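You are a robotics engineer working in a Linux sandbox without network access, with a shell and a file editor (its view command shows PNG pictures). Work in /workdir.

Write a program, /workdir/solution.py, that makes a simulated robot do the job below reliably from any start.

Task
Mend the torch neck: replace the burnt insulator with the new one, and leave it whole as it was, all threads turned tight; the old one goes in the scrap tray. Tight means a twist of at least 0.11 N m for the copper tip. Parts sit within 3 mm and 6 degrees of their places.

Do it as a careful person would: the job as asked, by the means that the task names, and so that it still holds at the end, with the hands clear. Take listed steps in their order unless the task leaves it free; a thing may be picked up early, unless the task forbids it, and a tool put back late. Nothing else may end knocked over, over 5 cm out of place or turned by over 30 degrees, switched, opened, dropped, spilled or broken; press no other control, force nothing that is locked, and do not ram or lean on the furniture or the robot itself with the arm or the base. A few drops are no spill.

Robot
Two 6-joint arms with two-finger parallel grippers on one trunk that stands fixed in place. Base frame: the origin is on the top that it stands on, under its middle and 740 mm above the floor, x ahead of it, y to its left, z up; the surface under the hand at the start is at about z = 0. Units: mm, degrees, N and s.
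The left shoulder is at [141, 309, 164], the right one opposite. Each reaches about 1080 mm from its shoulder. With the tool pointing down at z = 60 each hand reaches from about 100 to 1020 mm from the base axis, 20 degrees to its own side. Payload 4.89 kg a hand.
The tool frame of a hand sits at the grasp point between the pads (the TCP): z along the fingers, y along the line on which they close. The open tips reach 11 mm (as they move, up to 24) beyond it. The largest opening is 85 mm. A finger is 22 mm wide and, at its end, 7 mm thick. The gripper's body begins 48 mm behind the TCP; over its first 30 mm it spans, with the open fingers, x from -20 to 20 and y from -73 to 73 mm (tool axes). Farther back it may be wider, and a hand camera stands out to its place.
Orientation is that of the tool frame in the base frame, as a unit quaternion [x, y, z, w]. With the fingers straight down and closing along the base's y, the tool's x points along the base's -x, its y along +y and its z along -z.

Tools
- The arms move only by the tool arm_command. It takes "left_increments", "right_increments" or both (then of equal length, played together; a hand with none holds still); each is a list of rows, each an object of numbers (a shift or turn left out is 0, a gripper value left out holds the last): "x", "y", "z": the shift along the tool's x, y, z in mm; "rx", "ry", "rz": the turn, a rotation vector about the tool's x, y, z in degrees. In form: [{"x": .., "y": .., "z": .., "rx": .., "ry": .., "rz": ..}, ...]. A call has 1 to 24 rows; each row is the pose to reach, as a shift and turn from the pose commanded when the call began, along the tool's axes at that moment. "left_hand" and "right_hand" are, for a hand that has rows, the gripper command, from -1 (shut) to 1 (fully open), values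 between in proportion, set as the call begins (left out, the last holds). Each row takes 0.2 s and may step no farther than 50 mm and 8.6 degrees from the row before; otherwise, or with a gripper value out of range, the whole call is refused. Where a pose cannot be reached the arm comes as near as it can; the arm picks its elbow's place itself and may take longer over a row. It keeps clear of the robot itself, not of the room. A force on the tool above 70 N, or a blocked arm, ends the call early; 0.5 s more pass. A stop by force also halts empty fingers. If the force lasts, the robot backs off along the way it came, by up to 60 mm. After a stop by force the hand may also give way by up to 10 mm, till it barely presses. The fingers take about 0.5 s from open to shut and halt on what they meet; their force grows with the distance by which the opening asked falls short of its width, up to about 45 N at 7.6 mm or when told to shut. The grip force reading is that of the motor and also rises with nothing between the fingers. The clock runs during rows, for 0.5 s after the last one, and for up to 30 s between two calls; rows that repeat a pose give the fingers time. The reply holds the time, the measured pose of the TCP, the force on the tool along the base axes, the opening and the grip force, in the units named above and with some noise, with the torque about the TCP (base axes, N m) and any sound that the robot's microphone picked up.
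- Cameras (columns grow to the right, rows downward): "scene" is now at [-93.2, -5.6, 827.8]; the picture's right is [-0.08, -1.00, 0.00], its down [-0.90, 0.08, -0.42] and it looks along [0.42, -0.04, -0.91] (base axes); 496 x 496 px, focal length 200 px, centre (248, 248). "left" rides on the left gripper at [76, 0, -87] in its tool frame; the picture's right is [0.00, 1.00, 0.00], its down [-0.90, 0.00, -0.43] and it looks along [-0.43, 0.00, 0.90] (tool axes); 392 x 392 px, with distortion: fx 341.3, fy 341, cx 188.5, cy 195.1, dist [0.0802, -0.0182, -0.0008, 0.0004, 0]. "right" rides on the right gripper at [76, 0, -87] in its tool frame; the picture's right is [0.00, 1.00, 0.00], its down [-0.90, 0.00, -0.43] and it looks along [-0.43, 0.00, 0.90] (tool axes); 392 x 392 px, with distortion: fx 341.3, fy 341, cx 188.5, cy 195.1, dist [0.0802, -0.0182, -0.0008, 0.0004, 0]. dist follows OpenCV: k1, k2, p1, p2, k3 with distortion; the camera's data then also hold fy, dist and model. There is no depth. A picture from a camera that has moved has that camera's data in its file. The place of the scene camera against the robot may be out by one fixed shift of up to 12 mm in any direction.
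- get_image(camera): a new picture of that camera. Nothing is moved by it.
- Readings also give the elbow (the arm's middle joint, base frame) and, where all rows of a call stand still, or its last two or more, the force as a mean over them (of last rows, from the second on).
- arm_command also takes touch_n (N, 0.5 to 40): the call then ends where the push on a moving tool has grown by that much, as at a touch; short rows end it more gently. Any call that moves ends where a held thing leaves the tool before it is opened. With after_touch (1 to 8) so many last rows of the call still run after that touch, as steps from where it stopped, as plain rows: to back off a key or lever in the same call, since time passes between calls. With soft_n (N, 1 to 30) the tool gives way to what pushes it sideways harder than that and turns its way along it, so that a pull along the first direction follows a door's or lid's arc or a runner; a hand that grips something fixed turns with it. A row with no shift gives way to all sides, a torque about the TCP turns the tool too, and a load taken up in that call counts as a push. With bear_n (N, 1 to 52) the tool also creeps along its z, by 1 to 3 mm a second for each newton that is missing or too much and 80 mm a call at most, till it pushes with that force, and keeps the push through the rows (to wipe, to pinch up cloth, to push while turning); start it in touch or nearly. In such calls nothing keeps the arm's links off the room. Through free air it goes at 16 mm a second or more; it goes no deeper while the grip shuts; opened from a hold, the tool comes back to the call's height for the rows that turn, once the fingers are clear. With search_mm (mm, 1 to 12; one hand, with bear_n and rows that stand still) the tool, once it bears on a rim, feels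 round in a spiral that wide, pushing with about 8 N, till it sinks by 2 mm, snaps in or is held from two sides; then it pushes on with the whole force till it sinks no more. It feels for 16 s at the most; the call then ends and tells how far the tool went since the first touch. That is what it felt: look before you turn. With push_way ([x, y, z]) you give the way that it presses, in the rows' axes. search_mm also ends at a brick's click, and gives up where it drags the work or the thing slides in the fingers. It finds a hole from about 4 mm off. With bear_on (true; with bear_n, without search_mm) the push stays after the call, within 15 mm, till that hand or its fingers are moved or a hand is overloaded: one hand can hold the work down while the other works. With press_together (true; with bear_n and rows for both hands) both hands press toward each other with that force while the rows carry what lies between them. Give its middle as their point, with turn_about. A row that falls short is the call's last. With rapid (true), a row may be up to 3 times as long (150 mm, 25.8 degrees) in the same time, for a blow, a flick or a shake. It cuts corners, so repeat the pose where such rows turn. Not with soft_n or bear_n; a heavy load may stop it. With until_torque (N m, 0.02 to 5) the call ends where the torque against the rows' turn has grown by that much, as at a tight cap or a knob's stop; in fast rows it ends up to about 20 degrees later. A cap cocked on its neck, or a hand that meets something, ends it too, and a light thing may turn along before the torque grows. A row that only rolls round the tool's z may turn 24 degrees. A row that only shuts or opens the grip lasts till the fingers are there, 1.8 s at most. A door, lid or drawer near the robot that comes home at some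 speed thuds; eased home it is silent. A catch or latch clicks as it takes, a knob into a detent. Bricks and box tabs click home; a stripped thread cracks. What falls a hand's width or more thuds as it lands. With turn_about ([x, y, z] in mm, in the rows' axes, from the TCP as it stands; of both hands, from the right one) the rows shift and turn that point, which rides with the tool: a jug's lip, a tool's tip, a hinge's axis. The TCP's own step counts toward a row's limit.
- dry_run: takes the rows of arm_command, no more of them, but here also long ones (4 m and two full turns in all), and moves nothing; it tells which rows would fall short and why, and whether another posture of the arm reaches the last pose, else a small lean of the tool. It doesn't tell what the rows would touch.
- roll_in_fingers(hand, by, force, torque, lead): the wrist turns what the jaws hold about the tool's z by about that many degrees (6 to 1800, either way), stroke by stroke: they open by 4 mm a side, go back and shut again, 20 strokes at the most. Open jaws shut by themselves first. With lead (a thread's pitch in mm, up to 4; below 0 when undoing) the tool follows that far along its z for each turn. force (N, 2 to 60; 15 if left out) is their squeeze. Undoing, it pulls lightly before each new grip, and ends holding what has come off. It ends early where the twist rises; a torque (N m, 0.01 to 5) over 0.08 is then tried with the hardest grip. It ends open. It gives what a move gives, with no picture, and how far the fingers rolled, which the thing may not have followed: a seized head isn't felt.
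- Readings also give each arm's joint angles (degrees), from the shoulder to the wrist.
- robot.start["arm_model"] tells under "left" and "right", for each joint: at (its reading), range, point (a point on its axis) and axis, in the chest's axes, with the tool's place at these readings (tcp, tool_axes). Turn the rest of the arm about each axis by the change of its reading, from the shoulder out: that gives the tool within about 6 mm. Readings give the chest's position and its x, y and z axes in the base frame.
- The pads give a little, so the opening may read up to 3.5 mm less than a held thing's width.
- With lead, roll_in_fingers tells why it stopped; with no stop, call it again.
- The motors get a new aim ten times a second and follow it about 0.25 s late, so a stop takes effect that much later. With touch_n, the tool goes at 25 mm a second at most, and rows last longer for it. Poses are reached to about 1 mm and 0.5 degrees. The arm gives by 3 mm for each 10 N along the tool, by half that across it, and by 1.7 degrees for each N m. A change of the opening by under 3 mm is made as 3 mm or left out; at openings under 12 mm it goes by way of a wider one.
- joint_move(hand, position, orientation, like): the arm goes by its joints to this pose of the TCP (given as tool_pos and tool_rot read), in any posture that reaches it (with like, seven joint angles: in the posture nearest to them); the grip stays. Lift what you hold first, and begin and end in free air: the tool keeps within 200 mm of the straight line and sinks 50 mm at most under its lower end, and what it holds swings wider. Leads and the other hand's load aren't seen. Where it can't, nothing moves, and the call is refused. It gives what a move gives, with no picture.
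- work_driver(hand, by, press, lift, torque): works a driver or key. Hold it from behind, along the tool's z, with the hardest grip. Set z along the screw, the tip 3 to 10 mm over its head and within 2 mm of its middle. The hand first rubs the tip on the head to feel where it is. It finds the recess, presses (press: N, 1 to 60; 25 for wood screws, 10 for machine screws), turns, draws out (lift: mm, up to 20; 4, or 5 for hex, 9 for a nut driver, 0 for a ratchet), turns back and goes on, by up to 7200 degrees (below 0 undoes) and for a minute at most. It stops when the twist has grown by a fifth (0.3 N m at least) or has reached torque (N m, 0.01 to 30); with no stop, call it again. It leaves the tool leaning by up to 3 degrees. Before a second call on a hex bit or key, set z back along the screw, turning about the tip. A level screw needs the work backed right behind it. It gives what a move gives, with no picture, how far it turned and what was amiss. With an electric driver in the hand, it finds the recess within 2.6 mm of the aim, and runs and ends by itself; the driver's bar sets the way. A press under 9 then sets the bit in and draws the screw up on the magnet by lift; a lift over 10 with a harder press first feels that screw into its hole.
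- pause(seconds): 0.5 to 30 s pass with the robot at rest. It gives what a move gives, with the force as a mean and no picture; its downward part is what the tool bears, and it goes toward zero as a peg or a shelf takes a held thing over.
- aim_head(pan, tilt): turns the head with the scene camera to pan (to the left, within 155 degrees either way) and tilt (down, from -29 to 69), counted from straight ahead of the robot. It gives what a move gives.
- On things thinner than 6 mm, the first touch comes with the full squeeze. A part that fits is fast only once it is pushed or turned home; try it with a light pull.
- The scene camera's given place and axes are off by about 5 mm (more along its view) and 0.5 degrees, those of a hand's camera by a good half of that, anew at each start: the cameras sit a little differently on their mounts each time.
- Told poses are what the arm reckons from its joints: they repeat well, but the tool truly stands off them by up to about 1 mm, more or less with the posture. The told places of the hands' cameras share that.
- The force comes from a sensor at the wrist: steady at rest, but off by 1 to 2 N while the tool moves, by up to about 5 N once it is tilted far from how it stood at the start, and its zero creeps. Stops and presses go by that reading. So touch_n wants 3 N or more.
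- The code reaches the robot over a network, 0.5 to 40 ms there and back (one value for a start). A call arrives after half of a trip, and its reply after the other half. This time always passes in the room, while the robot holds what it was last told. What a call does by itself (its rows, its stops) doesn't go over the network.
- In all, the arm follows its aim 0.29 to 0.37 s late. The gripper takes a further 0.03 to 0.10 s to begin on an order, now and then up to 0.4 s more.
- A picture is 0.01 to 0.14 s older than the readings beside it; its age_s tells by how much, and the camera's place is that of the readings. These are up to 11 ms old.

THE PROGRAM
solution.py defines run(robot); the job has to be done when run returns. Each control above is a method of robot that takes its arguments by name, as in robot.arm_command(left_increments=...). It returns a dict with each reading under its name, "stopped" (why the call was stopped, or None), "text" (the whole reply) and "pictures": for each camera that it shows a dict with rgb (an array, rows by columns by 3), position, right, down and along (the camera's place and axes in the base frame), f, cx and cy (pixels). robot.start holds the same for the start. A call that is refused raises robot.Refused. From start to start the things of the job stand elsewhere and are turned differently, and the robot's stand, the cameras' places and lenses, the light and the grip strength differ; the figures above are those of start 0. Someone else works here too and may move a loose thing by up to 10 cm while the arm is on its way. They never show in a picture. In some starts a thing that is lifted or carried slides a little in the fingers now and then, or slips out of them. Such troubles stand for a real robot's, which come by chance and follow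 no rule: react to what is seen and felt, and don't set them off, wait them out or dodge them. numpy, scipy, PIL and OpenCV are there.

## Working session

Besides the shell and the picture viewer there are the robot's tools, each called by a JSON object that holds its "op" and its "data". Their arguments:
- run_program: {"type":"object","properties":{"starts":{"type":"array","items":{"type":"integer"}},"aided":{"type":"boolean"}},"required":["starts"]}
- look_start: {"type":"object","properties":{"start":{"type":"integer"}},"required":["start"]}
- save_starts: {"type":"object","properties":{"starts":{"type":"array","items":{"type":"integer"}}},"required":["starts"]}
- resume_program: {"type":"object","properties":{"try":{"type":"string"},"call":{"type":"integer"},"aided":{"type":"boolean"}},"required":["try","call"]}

Start 0 reads:
time: 0.0
left_tool_pos: [450.7, 539.6, 375.3]
left_tool_rot: [0.0, 1.0, 0.0, 0.0]
left_force: [0.0, 0.0, 0.0]
left_wrist_torque: [0.0, 0.0, 0.0]
left_finger_gap: 85.2
left_gripper_force: 0.1
left_joint angles: [-36.1, -14.1, 0.0, 98.1, 84.0, 90.1, -36.1]
left_elbow: [-19.9, 353.0, 576.0]
right_tool_pos: [466.9, 84.7, 326.1]
right_tool_rot: [0.0, 1.0, 0.0, 0.0]
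right_force: [0.0, 0.0, 0.0]
right_wrist_torque: [0.0, 0.0, 0.0]
right_finger_gap: 85.2
right_gripper_force: 0.1
right_joint angles: [39.2, 19.6, 0.0, 69.9, 89.5, 90.0, 39.2]
right_elbow: [166.0, -325.0, 564.1]
chest position: [-0.2, -0.0, 163.9]
chest axes: [[1.0, 0.0, 0.0], [0.0, 1.0, 0.0], [0.0, 0.0, 1.0]]
head pan, tilt: [-4.8, 65.1]
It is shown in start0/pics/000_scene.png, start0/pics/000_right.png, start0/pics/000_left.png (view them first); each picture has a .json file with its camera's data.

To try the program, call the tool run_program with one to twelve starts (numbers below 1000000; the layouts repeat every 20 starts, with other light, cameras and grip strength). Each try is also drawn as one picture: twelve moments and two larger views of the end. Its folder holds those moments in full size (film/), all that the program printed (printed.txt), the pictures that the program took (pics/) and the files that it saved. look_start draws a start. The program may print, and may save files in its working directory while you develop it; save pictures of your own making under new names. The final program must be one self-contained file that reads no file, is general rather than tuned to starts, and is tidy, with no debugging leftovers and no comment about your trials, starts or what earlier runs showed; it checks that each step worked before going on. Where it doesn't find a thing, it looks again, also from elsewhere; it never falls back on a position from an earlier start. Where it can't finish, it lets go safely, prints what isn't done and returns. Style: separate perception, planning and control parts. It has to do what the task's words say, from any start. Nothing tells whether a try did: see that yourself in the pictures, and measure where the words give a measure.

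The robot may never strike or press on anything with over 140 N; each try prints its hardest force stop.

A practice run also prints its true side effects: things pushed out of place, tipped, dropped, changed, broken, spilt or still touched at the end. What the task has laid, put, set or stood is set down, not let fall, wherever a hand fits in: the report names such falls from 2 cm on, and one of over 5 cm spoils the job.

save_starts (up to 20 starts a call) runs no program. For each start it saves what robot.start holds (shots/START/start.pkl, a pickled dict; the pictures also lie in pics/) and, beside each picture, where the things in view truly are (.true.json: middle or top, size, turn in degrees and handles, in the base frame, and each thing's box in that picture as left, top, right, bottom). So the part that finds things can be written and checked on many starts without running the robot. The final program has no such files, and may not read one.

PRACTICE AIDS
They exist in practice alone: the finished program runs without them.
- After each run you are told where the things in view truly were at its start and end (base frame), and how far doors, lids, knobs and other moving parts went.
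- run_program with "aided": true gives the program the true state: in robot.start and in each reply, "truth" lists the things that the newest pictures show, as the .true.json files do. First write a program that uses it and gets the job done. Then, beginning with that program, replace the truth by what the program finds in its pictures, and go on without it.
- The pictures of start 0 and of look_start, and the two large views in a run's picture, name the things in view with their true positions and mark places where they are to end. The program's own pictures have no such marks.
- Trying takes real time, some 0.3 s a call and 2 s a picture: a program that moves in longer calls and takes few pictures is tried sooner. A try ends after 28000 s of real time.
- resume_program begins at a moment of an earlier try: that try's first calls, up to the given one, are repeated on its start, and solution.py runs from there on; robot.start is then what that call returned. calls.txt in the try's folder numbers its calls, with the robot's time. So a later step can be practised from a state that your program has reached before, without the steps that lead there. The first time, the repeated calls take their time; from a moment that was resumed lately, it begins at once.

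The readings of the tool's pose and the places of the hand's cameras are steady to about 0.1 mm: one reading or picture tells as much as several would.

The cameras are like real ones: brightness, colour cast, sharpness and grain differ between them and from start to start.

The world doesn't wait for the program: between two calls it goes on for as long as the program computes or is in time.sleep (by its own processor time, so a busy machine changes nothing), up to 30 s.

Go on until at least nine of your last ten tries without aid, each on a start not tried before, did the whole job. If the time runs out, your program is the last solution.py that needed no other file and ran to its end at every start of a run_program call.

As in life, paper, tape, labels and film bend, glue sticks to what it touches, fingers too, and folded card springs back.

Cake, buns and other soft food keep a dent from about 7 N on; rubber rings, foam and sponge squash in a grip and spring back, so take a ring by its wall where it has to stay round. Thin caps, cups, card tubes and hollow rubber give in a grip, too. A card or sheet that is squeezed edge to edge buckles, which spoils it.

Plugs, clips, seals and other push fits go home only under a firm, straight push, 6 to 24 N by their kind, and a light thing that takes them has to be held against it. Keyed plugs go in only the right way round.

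```bash
cd /workdir; ls -laR . | head -50; cat start0/pics/*.json; nproc; free -g
```

```text
.:
total 16
drwxr-xr-x  4 agent agent 4096 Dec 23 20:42 .
drwxr-xr-x 22 root  root  4096 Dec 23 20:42 ..
drwxr-xr-x  2 agent agent 4096 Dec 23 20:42 pics
drwxr-xr-x  3 agent agent 4096 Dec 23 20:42 start0

./pics:
total 8
drwxr-xr-x 2 agent agent 4096 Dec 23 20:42 .
drwxr-xr-x 4 agent agent 4096 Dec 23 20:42 ..

./start0:
total 12
drwxr-xr-x 3 agent agent 4096 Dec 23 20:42 .
drwxr-xr-x 4 agent agent 4096 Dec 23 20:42 ..
drwxr-xr-x 2 agent agent 4096 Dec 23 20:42 pics

./start0/pics:
total 720
drwxr-xr-x 2 agent agent   4096 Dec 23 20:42 .
drwxr-xr-x 3 agent agent   4096 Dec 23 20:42 ..
-rw-r--r-- 1 agent agent    272 Jan  1  1970 000_left.json
-rw-r--r-- 1 agent agent 187273 Jan  1  1970 000_left.png
-rw-r--r-- 1 agent agent    271 Jan  1  1970 000_right.json
-rw-r--r-- 1 agent agent 196126 Jan  1  1970 000_right.png
-rw-r--r-- 1 agent agent    194 Jan  1  1970 000_scene.json
-rw-r--r-- 1 agent agent 327890 Jan  1  1970 000_scene.png
{"position": [374.4, 538.9, 461.9], "right": [0.0003, 1.0, -0.0013], "down": [0.9032, 0.0003, 0.4292], "along": [0.4292, -0.0013, -0.9032], "f": 341.3, "cx": 188.5, "cy": 195.1, "fy": 341.0, "dist": [0.0802, -0.0182, -0.0008, 0.0004, 0], "model": "radial", "age_s": 0.075}{"position": [390.3, 84.9, 413.1], "right": [0.0003, 1.0, -0.0018], "down": [0.9029, 0.0005, 0.4299], "along": [0.4299, -0.0018, -0.9029], "f": 341.3, "cx": 188.5, "cy": 195.1, "fy": 341.0, "dist": [0.0802, -0.0182, -0.0008, 0.0004, 0], "model": "radial", "age_s": 0.089}{"position": [-93.2, -5.6, 827.8], "right": [-0.0845, -0.9964, 0.0], "down": [-0.904, 0.0767, -0.4206], "along": [0.4191, -0.0356, -0.9073], "f": 200.3, "cx": 248.0, "cy": 248.0, "age_s": 0.096}2
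               total        used        free      shared  buff/cache   available
Mem:               3           0           3           0           0           3
Swap:              0           0           0
```

View /workdir/start0/pics/000_scene.png

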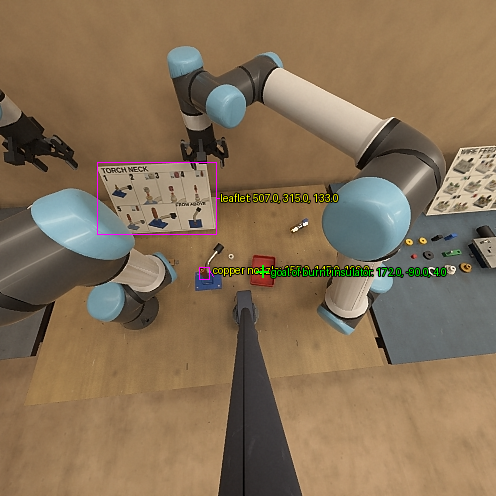

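View /workdir/start0/pics/000_right.png

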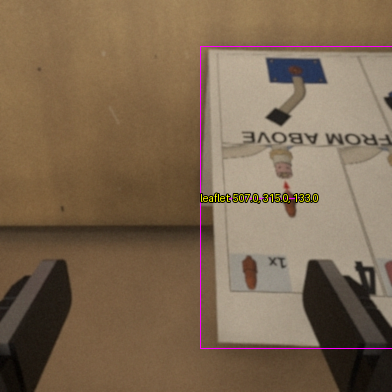

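View /workdir/start0/pics/000_left.png

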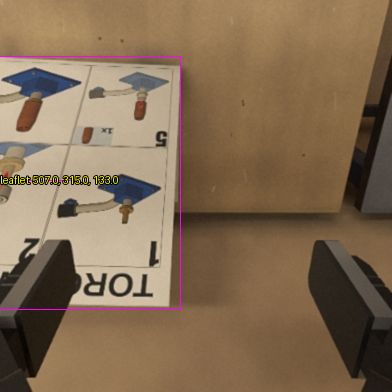

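{"op": "save_starts", "data": {"starts": [0,1,2,3,4,5,6,7,8,9,10,11,12,13,14,15,16,17,18,19]}}

```text
shots/0: start.pkl, pics/000_scene.true.json, pics/000_right.true.json, pics/000_left.true.json
shots/1: start.pkl, pics/000_scene.true.json, pics/000_right.true.json, pics/000_left.true.json
shots/2: start.pkl, pics/000_scene.true.json, pics/000_right.true.json, pics/000_left.true.json
shots/3: start.pkl, pics/000_scene.true.json, pics/000_right.true.json, pics/000_left.true.json
shots/4: start.pkl, pics/000_scene.true.json, pics/000_right.true.json, pics/000_left.true.json
shots/5: start.pkl, pics/000_scene.true.json, pics/000_right.true.json, pics/000_left.true.json
shots/6: start.pkl, pics/000_scene.true.json, pics/000_right.true.json, pics/000_left.true.json
shots/7: start.pkl, pics/000_scene.true.json, pics/000_right.true.json, pics/000_left.true.json
shots/8: start.pkl, pics/000_scene.true.json, pics/000_right.true.json, pics/000_left.true.json
shots/9: start.pkl, pics/000_scene.true.json, pics/000_right.true.json, pics/000_left.true.json
shots/10: start.pkl, pics/000_scene.true.json, pics/000_right.true.json, pics/000_left.true.json
shots/11: start.pkl, pics/000_scene.true.json, pics/000_right.true.json, pics/000_left.true.json
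shots/12: start.pkl, pics/000_scene.true.json, pics/000_right.true.json, pics/000_left.true.json
shots/13: start.pkl, pics/000_scene.true.json, pics/000_right.true.json, pics/000_left.true.json
shots/14: start.pkl, pics/000_scene.true.json, pics/000_right.true.json, pics/000_left.true.json
shots/15: start.pkl, pics/000_scene.true.json, pics/000_right.true.json, pics/000_left.true.json
shots/16: start.pkl, pics/000_scene.true.json, pics/000_right.true.json, pics/000_left.true.json
shots/17: start.pkl, pics/000_scene.true.json, pics/000_right.true.json, pics/000_left.true.json
shots/18: start.pkl, pics/000_scene.true.json, pics/000_right.true.json, pics/000_left.true.json
shots/19: start.pkl, pics/000_scene.true.json, pics/000_right.true.json, pics/000_left.true.json
```

{"op": "look_start", "data": {"start": 1}}

```text
time: 0.0
left_tool_pos: [506.7, 240.6, 369.4]
left_tool_rot: [0.001, 1.0, 0.0, 0.001]
left_force: [0.0, 0.0, 0.0]
left_wrist_torque: [0.0, 0.0, 0.0]
left_finger_gap: 85.1
left_gripper_force: 0.1
left_joint angles: [5.7, -3.9, 0.0, 90.6, 86.7, 90.0, 5.6]
left_elbow: [30.1, 416.1, 588.1]
right_tool_pos: [512.1, -229.1, 420.3]
right_tool_rot: [0.0, 1.0, 0.0, 0.0]
right_force: [0.0, 0.0, 0.0]
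right_wrist_torque: [0.0, 0.0, 0.0]
right_finger_gap: 85.1
right_gripper_force: 0.1
right_joint angles: [7.1, -1.7, 0.0, 80.9, 79.1, 90.0, 7.1]
right_elbow: [46.0, -415.2, 589.0]
chest position: [0.0, -0.1, 163.9]
chest axes: [[1.0, 0.0, 0.0], [0.0, 1.0, 0.0], [0.0, 0.0, 1.0]]
head pan, tilt: [-23.4, 67.6]
pictures: runs/002_start1/pics/000_scene.png, runs/002_start1/pics/000_right.png, runs/002_start1/pics/000_left.png
```

```bash
cd /workdir; ls shots/0 shots/0/pics; for f in shots/0/pics/*.true.json; do echo $f; cat $f; echo; done; python3 -c "
import pickle
d=pickle.load(open('shots/0/start.pkl','rb'))
for k,v in d.items():
    if k=='pictures': 
        for c,p in v.items(): print(c,{a:(b if a!='rgb' else b.shape) for a,b in p.items()})
    else: print(k,repr(v))
"; python3 --version; pip list 2>/dev/null
```

```text
shots/0:
pics
start.pkl

shots/0/pics:
000_left.json
000_left.png
000_left.true.json
000_right.json
000_right.png
000_right.true.json
000_scene.json
000_scene.png
000_scene.true.json
shots/0/pics/000_left.true.json
{"time_s": 0.0, "things": [{"name": "copper nozzle", "centre": [155.0, 145.0, 109.0], "size": [28.0, 28.0, 70.0], "yaw": -90.0, "tilt": 0, "foot_top_z": [74.0, 144.0]}, {"name": "neck scrap", "top": [172.0, -90.0, 4.0], "size": [124.0, 94.0], "yaw": 168.0}, {"name": "leaflet", "centre": [507.0, 315.0, 133.0], "size": [420.0, 193.0, 265.0], "yaw": -92.0, "tilt": 0, "foot_top_z": [0.0, 265.0], "box": [-19, 56, 180, 309]}]}
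shots/0/pics/000_right.true.json
{"time_s": 0.0, "things": [{"name": "copper nozzle", "centre": [155.0, 145.0, 109.0], "size": [28.0, 28.0, 70.0], "yaw": -90.0, "tilt": 0, "foot_top_z": [74.0, 144.0]}, {"name": "neck scrap", "top": [172.0, -90.0, 4.0], "size": [124.0, 94.0], "yaw": 168.0}, {"name": "leaflet", "centre": [507.0, 315.0, 133.0], "size": [420.0, 193.0, 265.0], "yaw": -92.0, "tilt": 0, "foot_top_z": [0.0, 265.0], "box": [200, 46, 396, 348]}]}
shots/0/pics/000_scene.true.json
{"time_s": 0.0, "things": [{"name": "copper nozzle", "centre": [155.0, 145.0, 109.0], "size": [28.0, 28.0, 70.0], "yaw": -90.0, "tilt": 0, "foot_top_z": [74.0, 144.0], "box": [199, 267, 209, 279]}, {"name": "neck scrap", "top": [172.0, -90.0, 4.0], "size": [124.0, 94.0], "yaw": 168.0}, {"name": "leaflet", "centre": [507.0, 315.0, 133.0], "size": [420.0, 193.0, 265.0], "yaw": -92.0, "tilt": 0, "foot_top_z": [0.0, 265.0], "box": [97, 162, 216, 234]}]}
stopped None
text 'time: 0.0\nleft_tool_pos: [450.7, 539.6, 375.3]\nleft_tool_rot: [0.0, 1.0, 0.0, 0.0]\nleft_force: [0.0, 0.0, 0.0]\nleft_wrist_torque: [0.0, 0.0, 0.0]\nleft_finger_gap: 85.2\nleft_gripper_force: 0.1\nleft_joint angles: [-36.1, -14.1, 0.0, 98.1, 84.0, 90.1, -36.1]\nleft_elbow: [-19.9, 353.0, 576.0]\nright_tool_pos: [466.9, 84.7, 326.1]\nright_tool_rot: [0.0, 1.0, 0.0, 0.0]\nright_force: [0.0, 0.0, 0.0]\nright_wrist_torque: [0.0, 0.0, 0.0]\nright_finger_gap: 85.2\nright_gripper_force: 0.1\nright_joint angles: [39.2, 19.6, 0.0, 69.9, 89.5, 90.0, 39.2]\nright_elbow: [166.0, -325.0, 564.1]\nchest position: [-0.2, -0.0, 163.9]\nchest axes: [[1.0, 0.0, 0.0], [0.0, 1.0, 0.0], [0.0, 0.0, 1.0]]\nhead pan, tilt: [-4.8, 65.1]'
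time 0.0
left_tool_pos [450.7, 539.6, 375.3]
left_tool_rot [0.0, 1.0, 0.0, 0.0]
left_force [0.0, 0.0, 0.0]
left_wrist_torque [0.0, 0.0, 0.0]
left_finger_gap 85.2
left_gripper_force 0.1
left_joint angles [-36.1, -14.1, 0.0, 98.1, 84.0, 90.1, -36.1]
left_elbow [-19.9, 353.0, 576.0]
right_tool_pos [466.9, 84.7, 326.1]
right_tool_rot [0.0, 1.0, 0.0, 0.0]
right_force [0.0, 0.0, 0.0]
right_wrist_torque [0.0, 0.0, 0.0]
right_finger_gap 85.2
right_gripper_force 0.1
right_joint angles [39.2, 19.6, 0.0, 69.9, 89.5, 90.0, 39.2]
right_elbow [166.0, -325.0, 564.1]
chest position [-0.2, -0.0, 163.9]
chest axes [[1.0, 0.0, 0.0], [0.0, 1.0, 0.0], [0.0, 0.0, 1.0]]
head pan, tilt [-4.8, 65.1]
scene {'position': array([-93.2,  -5.6, 827.8]), 'right': array([-0.0845, -0.9964,  0.    ]), 'down': array([-0.904 ,  0.0767, -0.4206]), 'along': array([ 0.4191, -0.0356, -0.9073]), 'f': 200.3, 'cx': 248.0, 'cy': 248.0, 'age_s': 0.096, 'rgb': (496, 496, 3)}
right {'position': array([390.3,  84.9, 413.1]), 'right': array([ 3.0e-04,  1.0e+00, -1.8e-03]), 'down': array([9.029e-01, 5.000e-04, 4.299e-01]), 'along': array([ 0.4299, -0.0018, -0.9029]), 'f': 341.3, 'cx': 188.5, 'cy': 195.1, 'fy': 341.0, 'dist': array([ 0.0802, -0.0182, -0.0008,  0.0004,  0.    ]), 'model': 'radial', 'age_s': 0.089, 'rgb': (392, 392, 3)}
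left {'position': array([374.4, 538.9, 461.9]), 'right': array([ 3.0e-04,  1.0e+00, -1.3e-03]), 'down': array([9.032e-01, 3.000e-04, 4.292e-01]), 'along': array([ 0.4292, -0.0013, -0.9032]), 'f': 341.3, 'cx': 188.5, 'cy': 195.1, 'fy': 341.0, 'dist': array([ 0.0802, -0.0182, -0.0008,  0.0004,  0.    ]), 'model': 'radial', 'age_s': 0.075, 'rgb': (392, 392, 3)}
arm_model {'left': {'at': [-36.12, -14.13, 0.0, 98.09, 83.97, 90.05, -36.12], 'range': [[-170.0, 170.0], [-95.0, 112.0], [0.0, 0.0], [2.0, 164.0], [-66.0, 273.0], [-170.0, 170.0], [-175.0, 175.0]], 'point': [[60.0, 420.0, 0.0], [141.3, 308.5, 0.0], [141.3, 308.5, 0.0], [-19.7, 353.2, 412.2], [295.2, 583.0, 453.4], [370.1, 480.4, 453.4], [450.8, 539.4, 353.5]], 'axis': [[0.0, 0.0, -1.0], [-0.5895, 0.8078, 0.0], [0.0, 0.0, 0.0], [-0.5895, 0.8078, 0.0], [0.5895, -0.8078, 0.0], [0.8078, 0.5895, 0.0001], [0.0004, -0.0008, 1.0]], 'slides': [False, False, False, False, False, False, False], 'tcp': [450.8, 539.5, 211.4], 'tool_axes': [[-1.0, 0.0, 0.0004], [0.0, 1.0, 0.0008], [-0.0004, 0.0008, -1.0]]}, 'right': {'at': [39.19, 19.57, 0.0, 69.88, 89.48, 90.01, 39.19], 'range': [[-170.0, 170.0], [-95.0, 112.0], [0.0, 0.0], [2.0, 164.0], [-66.0, 273.0], [-170.0, 170.0], [-175.0, 175.0]], 'point': [[60.0, -420.0, 0.0], [-27.2, -313.0, 0.0], [-27.2, -313.0, 0.0], [165.9, -324.6, 400.5], [469.7, -76.9, 404.3], [389.5, 21.5, 404.3], [467.0, 84.7, 304.3]], 'axis': [[0.0, 0.0, 1.0], [-0.6319, 0.775, 0.0], [0.0, 0.0, 0.0], [-0.6319, 0.775, 0.0], [0.6319, -0.775, 0.0], [-0.775, -0.6319, -0.0005], [0.0005, 0.0001, -1.0]], 'slides': [False, False, False, False, False, False, False], 'tcp': [467.1, 84.7, 162.3], 'tool_axes': [[-1.0, 0.0, -0.0005], [0.0, 1.0, 0.0001], [0.0005, 0.0001, -1.0]]}}
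Python 3.13.15
```

View /workdir/runs/002_start1/pics/000_scene.png

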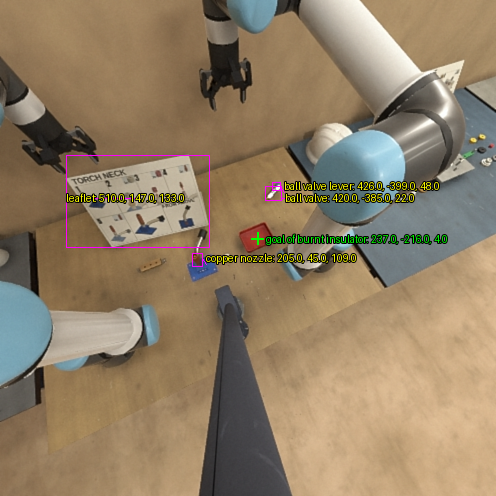

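```bash
cd /workdir; python3 -c "
import json,pickle,numpy as np
for s in range(20):
    d=pickle.load(open(f'shots/{s}/start.pkl','rb'))
    t=json.load(open(f'shots/{s}/pics/000_scene.true.json'))
    print(s,'L',d['left_tool_pos'],'R',d['right_tool_pos'],'head',d['head pan, tilt'], d['pictures']['scene']['position'], d['pictures']['scene']['f'],d['pictures']['scene']['rgb'].shape, d['pictures']['left']['f'], d['pictures']['left']['rgb'].shape, d['arm_model']['left']['point'][0], d['chest position'])
    for x in t['things']: print('    ',x['name'],x.get('centre',x.get('top')),x['size'],x['yaw'])
"; python3 -c "import cv2,scipy,numpy;print(cv2.__version__,scipy.__version__,numpy.__version__)"; python3 -c "import matplotlib"; python3 -c "import torch"; which gcc g++
```

```text
0 L [450.7, 539.6, 375.3] R [466.9, 84.7, 326.1] head [-4.8, 65.1] [-93.2  -5.6 827.8] 200.3 (496, 496, 3) 341.3 (392, 392, 3) [60.0, 420.0, 0.0] [-0.2, -0.0, 163.9]
     copper nozzle [155.0, 145.0, 109.0] [28.0, 28.0, 70.0] -90.0
     neck scrap [172.0, -90.0, 4.0] [124.0, 94.0] 168.0
     leaflet [507.0, 315.0, 133.0] [420.0, 193.0, 265.0] -92.0
1 L [506.7, 240.6, 369.4] R [512.1, -229.1, 420.3] head [-23.4, 67.6] [-101.9  -25.2  824.9] 209.0 (496, 496, 3) 341.3 (392, 392, 3) [60.0, 420.0, 0.0] [0.0, -0.1, 163.9]
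     copper nozzle [205.0, 45.0, 109.0] [28.0, 28.0, 70.0] -90.0
     neck scrap [237.0, -216.0, 4.0] [124.0, 94.0] 91.0
     leaflet [510.0, 147.0, 133.0] [420.0, 193.0, 265.0] -99.0
4.12.0 1.16.1 2.3.5Traceback (most recent call last):
  File "<string>", line 7, in <module>
    for x in t['things']: print('    ',x['name'],x.get('centre',x.get('top')),x['size'],x['yaw'])
                                                                              ~^^^^^^^^
KeyError: 'size'
Traceback (most recent call last):
  File "<string>", line 1, in <module>
    import matplotlib
ModuleNotFoundError: No module named 'matplotlib'
Traceback (most recent call last):
  File "<string>", line 1, in <module>
    import torch
ModuleNotFoundError: No module named 'torch'
which: no gcc in (/usr/local/sbin:/usr/local/bin:/usr/sbin:/usr/bin:/sbin:/bin)
which: no g++ in (/usr/local/sbin:/usr/local/bin:/usr/sbin:/usr/bin:/sbin:/bin)
```

```bash
cd /workdir; mkdir -p my; python3 -c "
import pickle,numpy as np,cv2
ims=[]
for s in range(20):
    d=pickle.load(open(f'shots/{s}/start.pkl','rb'))
    im=d['pictures']['scene']['rgb'][:,:,::-1].copy()
    im=cv2.resize(im,(496,496))
    cv2.putText(im,str(s),(5,25),0,0.9,(0,255,0),2)
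    ims.append(im)
for k in range(2):
    sub=ims[k*10:k*10+10]+[ims[0]*0]*2
    cv2.imwrite(f'my/all{k}.png',np.vstack([np.hstack(sub[i*4:i*4+4]) for i in range(3)]))
"
```

```text
(no output)
```

View /workdir/my/all0.png

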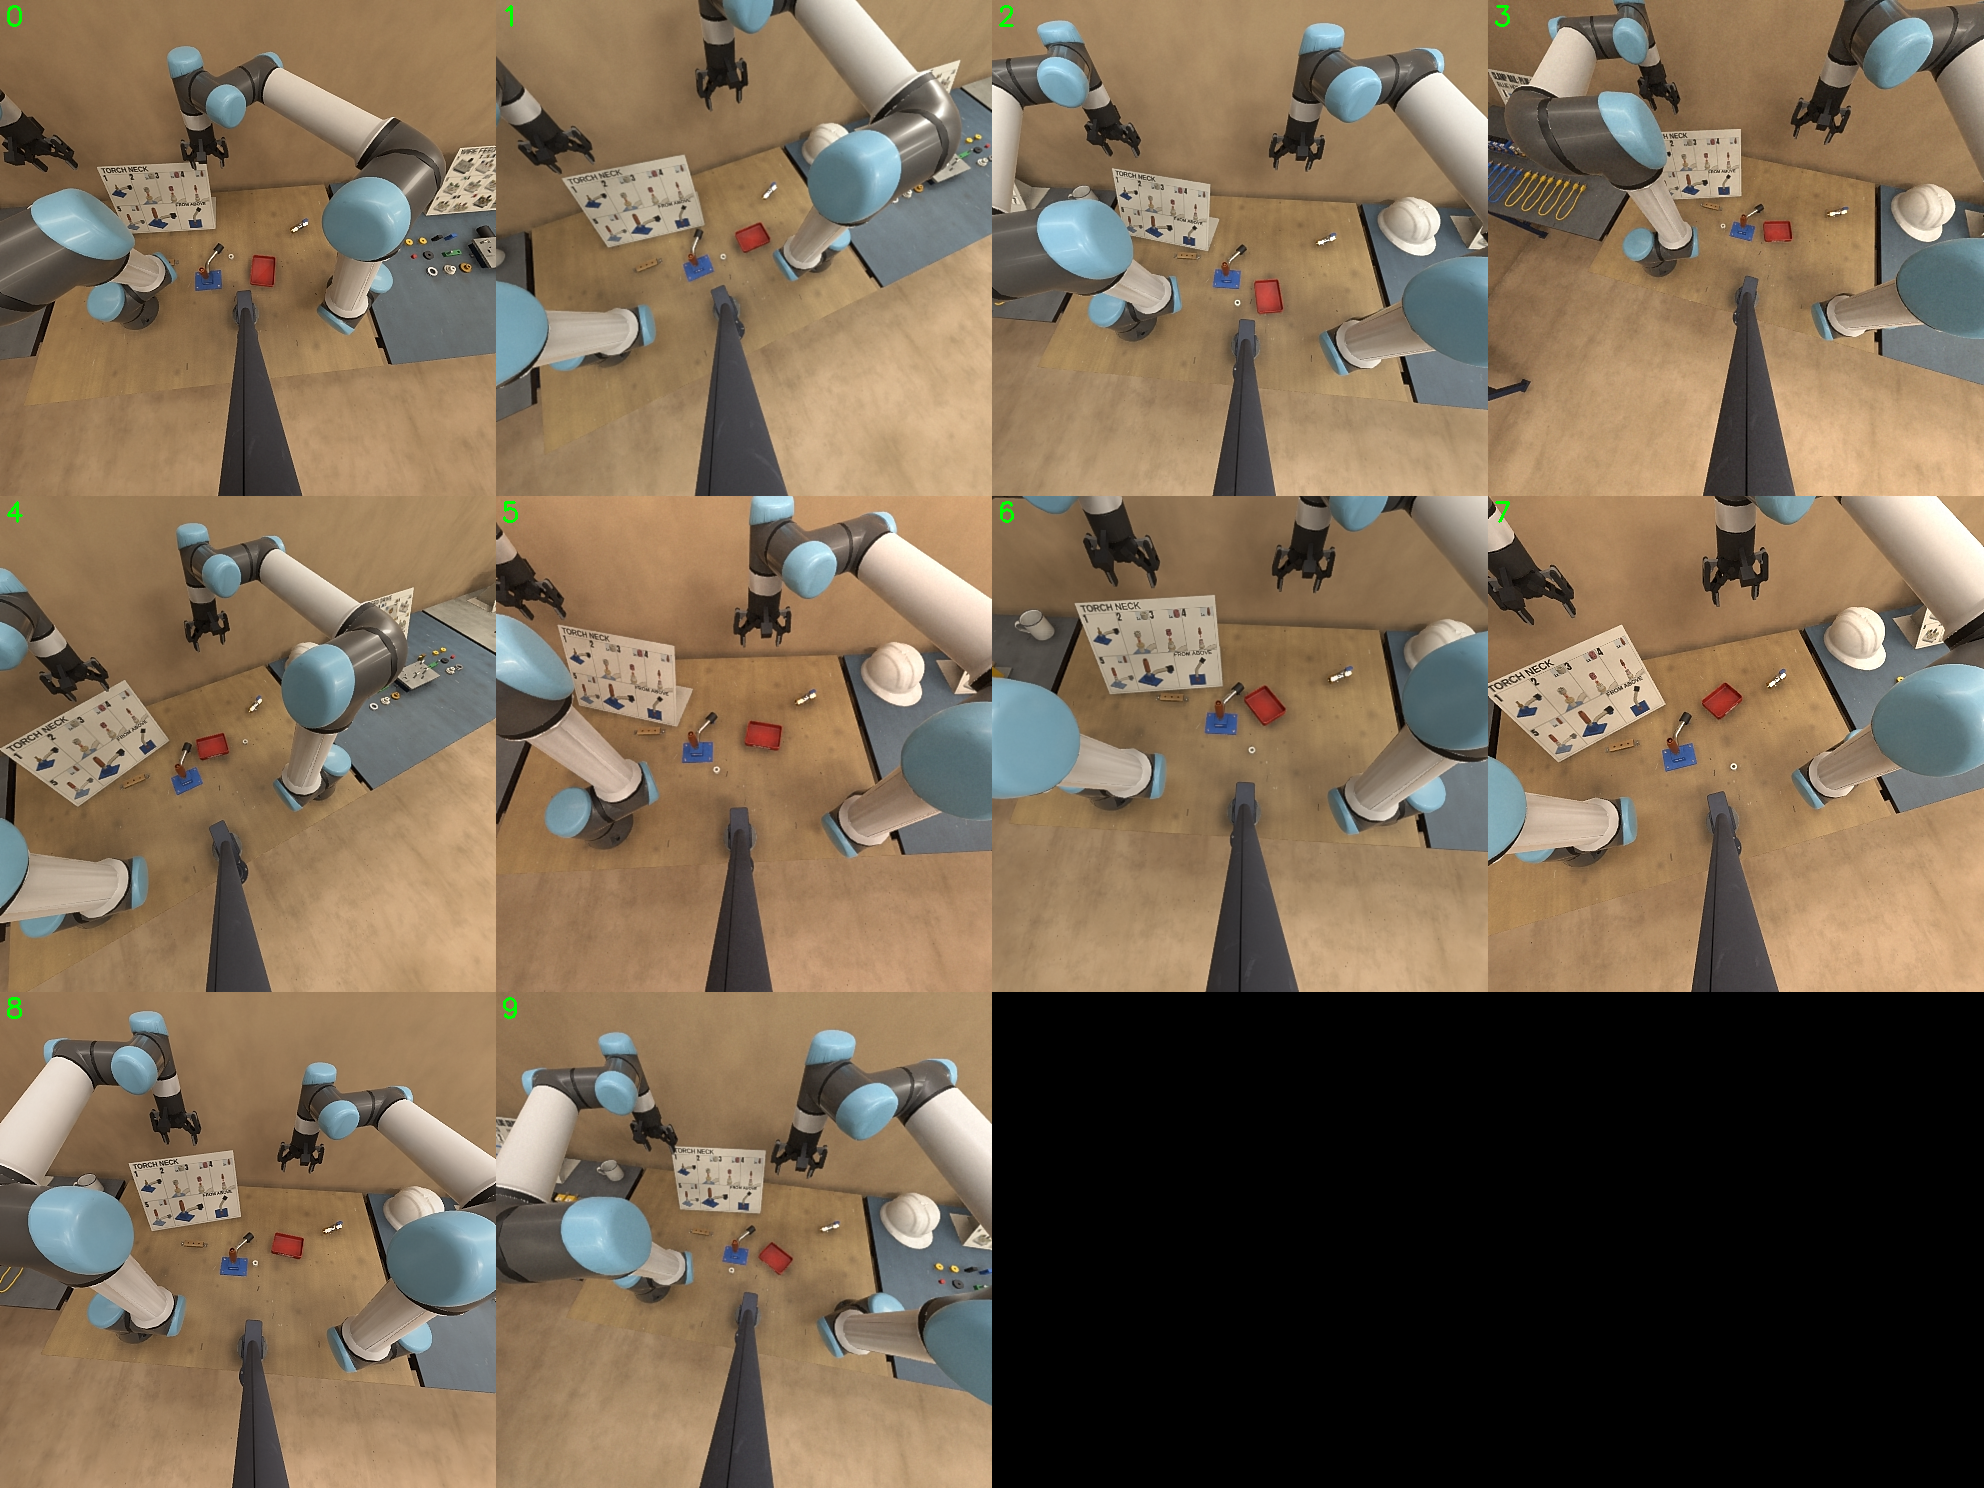

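```bash
cd /workdir; python3 -c "
import json,pickle,numpy as np
for s in range(20):
    d=pickle.load(open(f'shots/{s}/start.pkl','rb'))
    t=json.load(open(f'shots/{s}/pics/000_scene.true.json'))
    print(s,'L',d['left_tool_pos'],'R',d['right_tool_pos'],'head',d['head pan, tilt'], d['pictures']['scene']['f'],d['pictures']['left']['f'])
    print('    ',' | '.join(f\"{x['name']} {x.get('centre',x.get('top'))} {x.get('yaw')}\" for x in t['things']))
"; cat shots/1/pics/000_scene.true.json
```

```text
0 L [450.7, 539.6, 375.3] R [466.9, 84.7, 326.1] head [-4.8, 65.1] 200.3 341.3
     copper nozzle [155.0, 145.0, 109.0] -90.0 | neck scrap [172.0, -90.0, 4.0] 168.0 | leaflet [507.0, 315.0, 133.0] -92.0
1 L [506.7, 240.6, 369.4] R [512.1, -229.1, 420.3] head [-23.4, 67.6] 209.0 341.3
     copper nozzle [205.0, 45.0, 109.0] -90.0 | neck scrap [237.0, -216.0, 4.0] 91.0 | leaflet [510.0, 147.0, 133.0] -99.0 | ball valve lever [426.0, -399.0, 48.0] None | ball valve [420.0, -385.0, 22.0] -65.0
2 L [506.8, 441.9, 405.2] R [463.3, -104.1, 416.3] head [4.4, 59.5] 213.6 341.3
     copper nozzle [255.0, 95.0, 109.0] -90.0 | neck scrap [190.0, -78.0, 4.0] 9.0 | leaflet [509.0, 390.0, 133.0] -99.0 | ball valve lever [476.0, -348.0, 48.0] None
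3 L [592.4, 501.9, 327.3] R [470.1, -66.7, 414.5] head [15.6, 68.8] 187.7 341.3
     copper nozzle [305.0, 95.0, 109.0] -90.0 | neck scrap [343.0, -68.0, 4.0] -74.0 | leaflet [526.0, 382.0, 133.0] -71.0 | scrap tray [343.0, -68.0, 14.0] -74.0
4 L [531.1, 181.7, 363.9] R [573.2, -223.1, 369.5] head [-27.4, 58.9] 216.7 341.3
     copper nozzle [305.0, 45.0, 109.0] -90.0 | neck scrap [401.0, -109.0, 4.0] -100.0 | leaflet [551.0, 282.0, 133.0] -72.0 | ball valve lever [526.0, -399.0, 48.0] None | ball valve [520.0, -385.0, 22.0] -65.0 | scrap tray [401.0, -109.0, 14.0] -100.0
5 L [593.2, 538.0, 362.1] R [468.0, -77.3, 354.4] head [-2.1, 63.1] 246.5 341.3
     new insulator [230.0, 75.0, 8.0] -44.0 | copper nozzle [305.0, 145.0, 109.0] -90.0 | neck scrap [360.0, -103.0, 4.0] -103.0 | leaflet [569.0, 406.0, 133.0] -106.0 | scrap tray [360.0, -103.0, 14.0] -103.0 | ball valve lever [526.0, -298.0, 48.0] None | ball valve [520.0, -285.0, 22.0] -65.0
6 L [477.7, 294.3, 398.6] R [550.2, -111.7, 346.7] head [3.7, 68.1] 257.3 341.3
     new insulator [207.0, -16.0, 8.0] -5.0 | copper nozzle [305.0, 95.0, 109.0] -90.0 | neck scrap [381.0, -56.0, 4.0] 37.0 | leaflet [528.0, 324.0, 133.0] -82.0 | ball valve lever [526.0, -349.0, 48.0] None | scrap tray [381.0, -56.0, 14.0] 37.0 | ball valve [520.0, -335.0, 22.0] -65.0
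7 L [494.8, 265.0, 424.2] R [446.4, -161.2, 421.7] head [-14.7, 66.2] 253.0 341.3
     new insulator [168.0, -80.0, 8.0] -65.0 | copper nozzle [255.0, 95.0, 109.0] -90.0 | neck scrap [435.0, -106.0, 4.0] -60.0 | leaflet [505.0, 338.0, 133.0] -71.0 | scrap tray [435.0, -106.0, 14.0] -60.0 | ball valve lever [476.0, -349.0, 48.0] None | ball valve [470.0, -335.0, 22.0] -65.0
8 L [562.9, 280.9, 401.0] R [548.6, -117.8, 323.7] head [3.8, 57.9] 218.7 341.3
     copper nozzle [305.0, 95.0, 109.0] -90.0 | neck scrap [417.0, -130.0, 4.0] -100.0 | leaflet [605.0, 318.0, 133.0] -74.0 | scrap tray [417.0, -130.0, 14.0] -100.0 | ball valve lever [526.0, -349.0, 48.0] None | ball valve [520.0, -335.0, 22.0] -65.0
9 L [479.2, 404.3, 358.3] R [381.8, -72.2, 414.1] head [9.1, 62.7] 195.6 341.3
     copper nozzle [255.0, 95.0, 109.0] -90.0 | neck scrap [266.0, -88.0, 4.0] -124.0 | leaflet [583.0, 230.0, 133.0] -84.0 | scrap tray [266.0, -88.0, 14.0] -124.0
10 L [548.0, 291.4, 360.7] R [501.2, -252.9, 367.4] head [2.5, 68.8] 190.2 341.3
     copper nozzle [305.0, 45.0, 109.0] -90.0 | neck scrap [376.0, -127.0, 4.0] 126.0 | leaflet [582.0, 298.0, 133.0] -77.0 | ball valve lever [526.0, -399.0, 48.0] None | ball valve [520.0, -385.0, 22.0] -65.0 | scrap tray [376.0, -127.0, 14.0] 126.0
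11 L [444.2, 343.0, 424.9] R [560.3, -27.6, 326.0] head [-2.2, 69.3] 249.2 341.3
     new insulator [252.0, 12.0, 8.0] -52.0 | copper nozzle [155.0, 95.0, 109.0] -90.0 | neck scrap [172.0, -95.0, 4.0] 93.0 | leaflet [416.0, 356.0, 133.0] -76.0
12 L [515.8, 220.9, 391.1] R [516.3, -219.4, 332.6] head [1.0, 68.8] 224.5 341.3
     copper nozzle [255.0, 45.0, 109.0] -90.0 | neck scrap [329.0, -92.0, 4.0] -42.0 | leaflet [600.0, 236.0, 133.0] -94.0 | ball valve lever [476.0, -399.0, 48.0] None | ball valve [470.0, -385.0, 22.0] -65.0 | scrap tray [329.0, -92.0, 14.0] -42.0
13 L [499.1, 504.5, 351.0] R [382.0, -70.7, 412.4] head [-2.6, 63.8] 227.5 341.3
     new insulator [160.0, 57.0, 8.0] -85.0 | copper nozzle [305.0, 145.0, 109.0] -90.0 | neck scrap [335.0, -96.0, 4.0] 78.0 | leaflet [562.0, 268.0, 133.0] -76.0 | scrap tray [335.0, -96.0, 14.0] 78.0
14 L [567.2, 380.6, 362.8] R [472.0, -47.9, 404.0] head [-4.2, 60.7] 229.4 341.3
     copper nozzle [305.0, 145.0, 109.0] -90.0 | neck scrap [398.0, 20.0, 4.0] -17.0 | leaflet [545.0, 378.0, 133.0] -92.0 | scrap tray [398.0, 20.0, 14.0] -17.0 | ball valve lever [526.0, -298.0, 48.0] None
15 L [532.6, 178.3, 383.5] R [525.0, -198.2, 399.9] head [2.9, 66.4] 196.2 341.3
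     copper nozzle [305.0, 45.0, 109.0] -90.0 | neck scrap [223.0, -82.0, 4.0] 17.0 | leaflet [603.0, 288.0, 133.0] -90.0 | ball valve lever [526.0, -399.0, 48.0] None | ball valve [520.0, -385.0, 22.0] -65.0
16 L [487.6, 277.9, 383.5] R [555.2, -81.1, 334.5] head [18.1, 57.8] 237.3 341.3
     new insulator [344.0, -23.0, 8.0] 160.0 | copper nozzle [305.0, 95.0, 109.0] -90.0 | neck scrap [233.0, -51.0, 4.0] 8.0 | leaflet [543.0, 228.0, 133.0] -84.0 | ball valve lever [526.0, -349.0, 48.0] None | ball valve [520.0, -335.0, 22.0] -65.0
17 L [371.7, 548.4, 397.2] R [473.7, 35.3, 388.3] head [6.4, 64.6] 241.3 341.3
     new insulator [146.0, 231.0, 8.0] 68.0 | copper nozzle [205.0, 145.0, 109.0] -90.0 | neck scrap [222.0, -99.0, 4.0] -81.0 | leaflet [447.0, 458.0, 133.0] -85.0
18 L [612.1, 446.4, 352.5] R [558.1, -57.0, 330.5] head [-15.7, 59.8] 246.5 341.3
     new insulator [400.0, 78.0, 8.0] -161.0 | copper nozzle [255.0, 95.0, 109.0] -90.0 | neck scrap [185.0, -77.0, 4.0] -55.0 | leaflet [562.0, 343.0, 133.0] -84.0 | ball valve lever [476.0, -349.0, 48.0] None | ball valve [470.0, -335.0, 22.0] -65.0
19 L [477.3, 295.0, 384.8] R [529.4, -186.4, 349.4] head [-7.9, 60.0] 189.2 341.3
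     copper nozzle [305.0, 95.0, 109.0] -90.0 | neck scrap [476.0, -116.0, 4.0] -82.0 | leaflet [546.0, 224.0, 133.0] -79.0 | ball valve lever [526.0, -349.0, 48.0] None | scrap tray [476.0, -116.0, 14.0] -82.0 | ball valve [520.0, -335.0, 22.0] -65.0
{"time_s": 0.0, "things": [{"name": "copper nozzle", "centre": [205.0, 45.0, 109.0], "size": [28.0, 28.0, 70.0], "yaw": -90.0, "tilt": 0, "foot_top_z": [74.0, 144.0], "box": [192, 253, 202, 266]}, {"name": "neck scrap", "top": [237.0, -216.0, 4.0], "size": [124.0, 94.0], "yaw": 91.0}, {"name": "leaflet", "centre": [510.0, 147.0, 133.0], "size": [420.0, 193.0, 265.0], "yaw": -99.0, "tilt": 0, "foot_top_z": [0.0, 265.0], "box": [66, 155, 209, 247]}, {"name": "ball valve lever", "centre": [426.0, -399.0, 48.0], "handles": [[433.0, -412.0, 51.0]], "moves": "turns", "axis": [0.0, 0.0, -1.0], "pivot": [420.0, -385.0, 45.0], "now": 0.0, "shut_open": [90.0, 0.0], "box": [272, 182, 280, 190]}, {"name": "ball valve", "centre": [420.0, -385.0, 22.0], "size": [85.0, 34.0, 44.0], "yaw": -65.0, "tilt": 0, "foot_top_z": [0.0, 45.0], "box": [265, 186, 281, 200]}]}
```

View /workdir/my/all1.png

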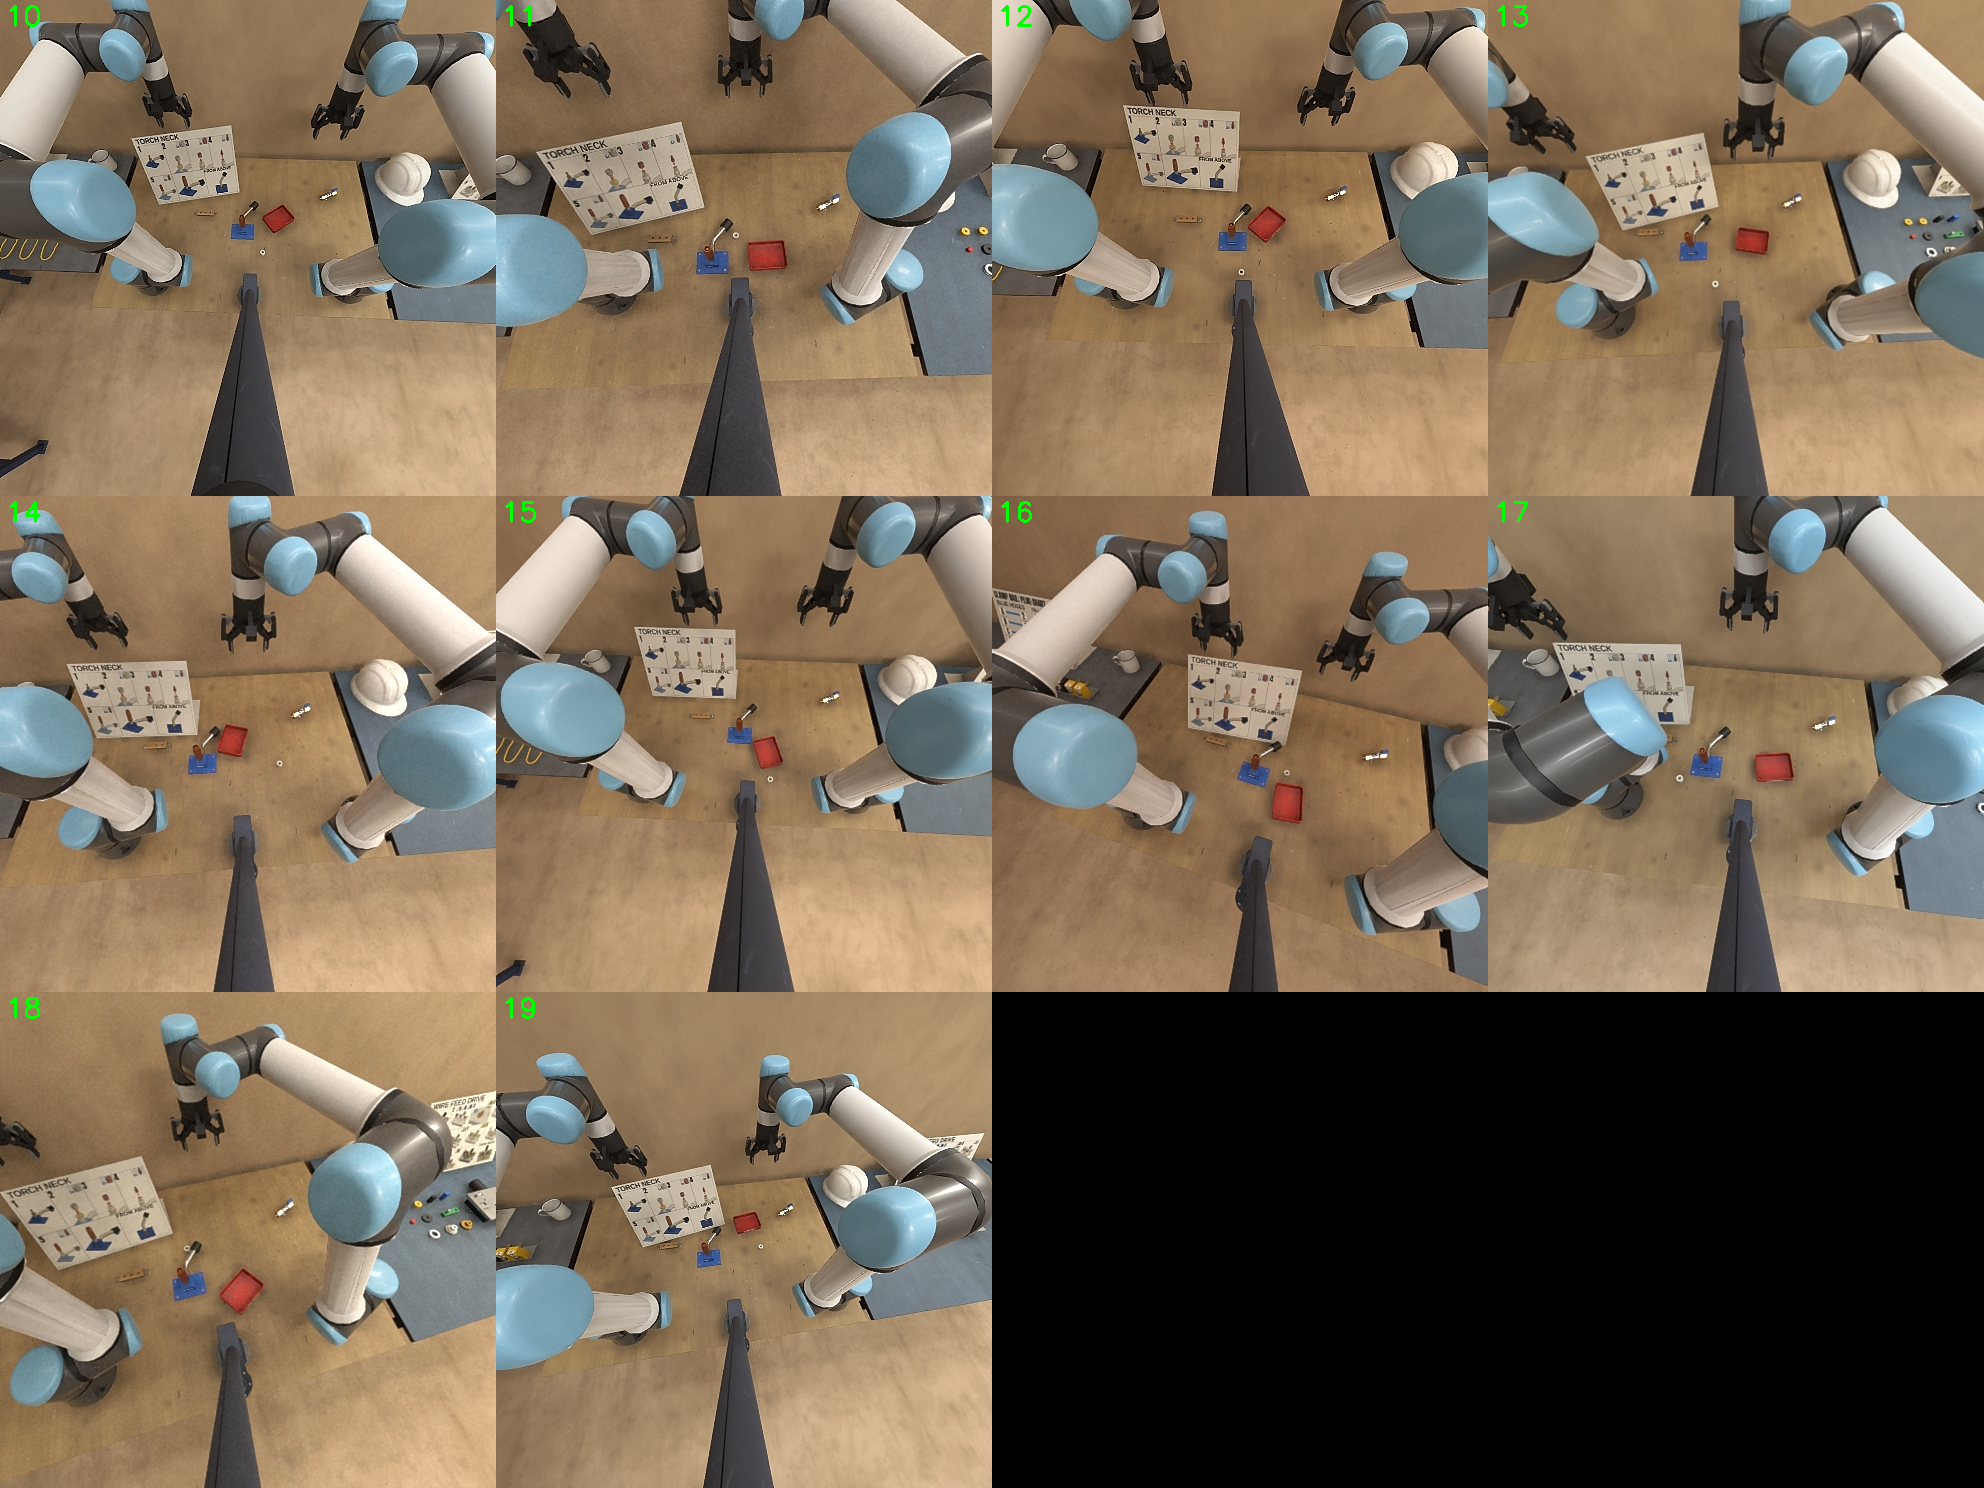

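```bash
cd /workdir; cat > lib0.py <<'EOF'
import numpy as np, cv2, pickle
from scipy.spatial.transform import Rotation as Rot
np.set_printoptions(precision=2, suppress=True)
CAM_AT=np.array([76.,0,-87]); CAM_AX=np.array([[0,1,0],[-0.903,0,-0.4295],[-0.4295,0,0.903]]).T
def down(yaw=0.):
    return Rot.from_euler('z',yaw,degrees=True)*Rot.from_quat([0,1,0,0])
class Arm:
    def __init__(s,robot,side):
        s.r=robot; s.side=side; s.last=robot.start
    def pose(s):
        return np.array(s.last[s.side+'_tool_pos']), Rot.from_quat(s.last[s.side+'_tool_rot'])
    def cmd(s,rows,grip=None,**kw):
        a={s.side+'_increments':rows}
        if grip is not None: a[s.side+'_hand']=float(grip)
        s.last=s.r.arm_command(**a,**kw); return s.last
    def go(s,p,R=None,grip=None,step=45.,hold=0,**kw):
        for _ in range(5):
            p0,R0=s.pose()
            R1=R0 if R is None else R
            d=R0.inv().apply(np.array(p,float)-p0); w=np.degrees((R0.inv()*R1).as_rotvec())
            n=int(max(1,np.ceil(np.linalg.norm(d)/step),np.ceil(np.linalg.norm(w)/8.)))
            m=min(n,24-hold)
            rows=[dict(zip(('x','y','z','rx','ry','rz'),map(float,np.r_[d,w]*(i+1)/n))) for i in range(m)]
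            rows+=[rows[-1]]*hold
            r=s.cmd(rows,grip,**kw)
            if m==n or r['stopped']: break
        return r
    def show(s,tag=''):
        r=s.last;k=s.side
        print(tag,'t',r['time'],r[k+'_tool_pos'],'F',r[k+'_force'],'T',r[k+'_wrist_torque'],'gap',r[k+'_finger_gap'],'gf',r[k+'_gripper_force'],'j',r[k+'_joint angles'],'stop',r['stopped'])
    def extra(s):
        return [l for l in s.last['text'].split('\n') if not l.startswith(('left_','right_','chest','head','time'))]
def view_pose(target,az,el,dist):
    "camera looks at the target from the azimuth az; el is the downward pitch; the camera is under the fingers"
    a,e=np.radians([az,el])
    al=np.array([np.cos(a)*np.cos(e),np.sin(a)*np.cos(e),-np.sin(e)])
    rt=np.array([-np.sin(a),np.cos(a),0]); dn=np.cross(al,rt)
    R=np.c_[rt,dn,al]@CAM_AX.T
    R=Rot.from_matrix(R)
    return np.array(target)-al*dist-R.apply(CAM_AT),R
def truth(r):
    return {t['name']:t for t in r.get('truth',[])}
EOF
cat > mk.sh <<'EOF'
#!/bin/bash
cat /workdir/lib0.py $1 > /workdir/solution.py
EOF
chmod +x mk.sh
cat > e1.py <<'EOF'
def run(robot):
    print(robot.start.get('truth'))
    L=Arm(robot,'left'); R=Arm(robot,'right')
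    c=np.array([528.,324,133]); az=8
    side=np.array([-np.sin(np.radians(az)),np.cos(np.radians(az)),0])
    L.go([330,300,400],down(0)); L.show(); print(L.last['text'], L.last['pictures'].keys())
    for u,h in [(140,170),(45,170),(-45,170),(-140,170),(-140,70),(0,70),(140,70)]:
        t=c+side*u; t[2]=h; t[0]+=(h-133)*0.5-30
        p,Rr=view_pose(t,az,45,230)
        L.go(p,Rr); L.show(str(p))
        robot.get_image(camera='left')
    L.go([300,300,300],down(0))
    L.go([380,310,120],down(0)); g=robot.get_image(camera='left'); print(g.get('truth'))
    L.go([380,310,260],down(0))
    L.go([305,95,200],down(0)); g=robot.get_image(camera='left'); print(g.get('truth'))
    L.go([215,95,180],down(0)); g=robot.get_image(camera='left'); print(g.get('truth'))
    L.go([207,-16,200],down(0))
    L.go([207,-16,70],down(0)); g=robot.get_image(camera='left'); print(g.get('truth'))
    L.go([207,-16,250],down(0))
    L.go([381,-56,250],down(0));g=robot.get_image(camera='left'); print(g.get('truth'))
EOF
./mk.sh e1.py
```

```text
(no output)
```

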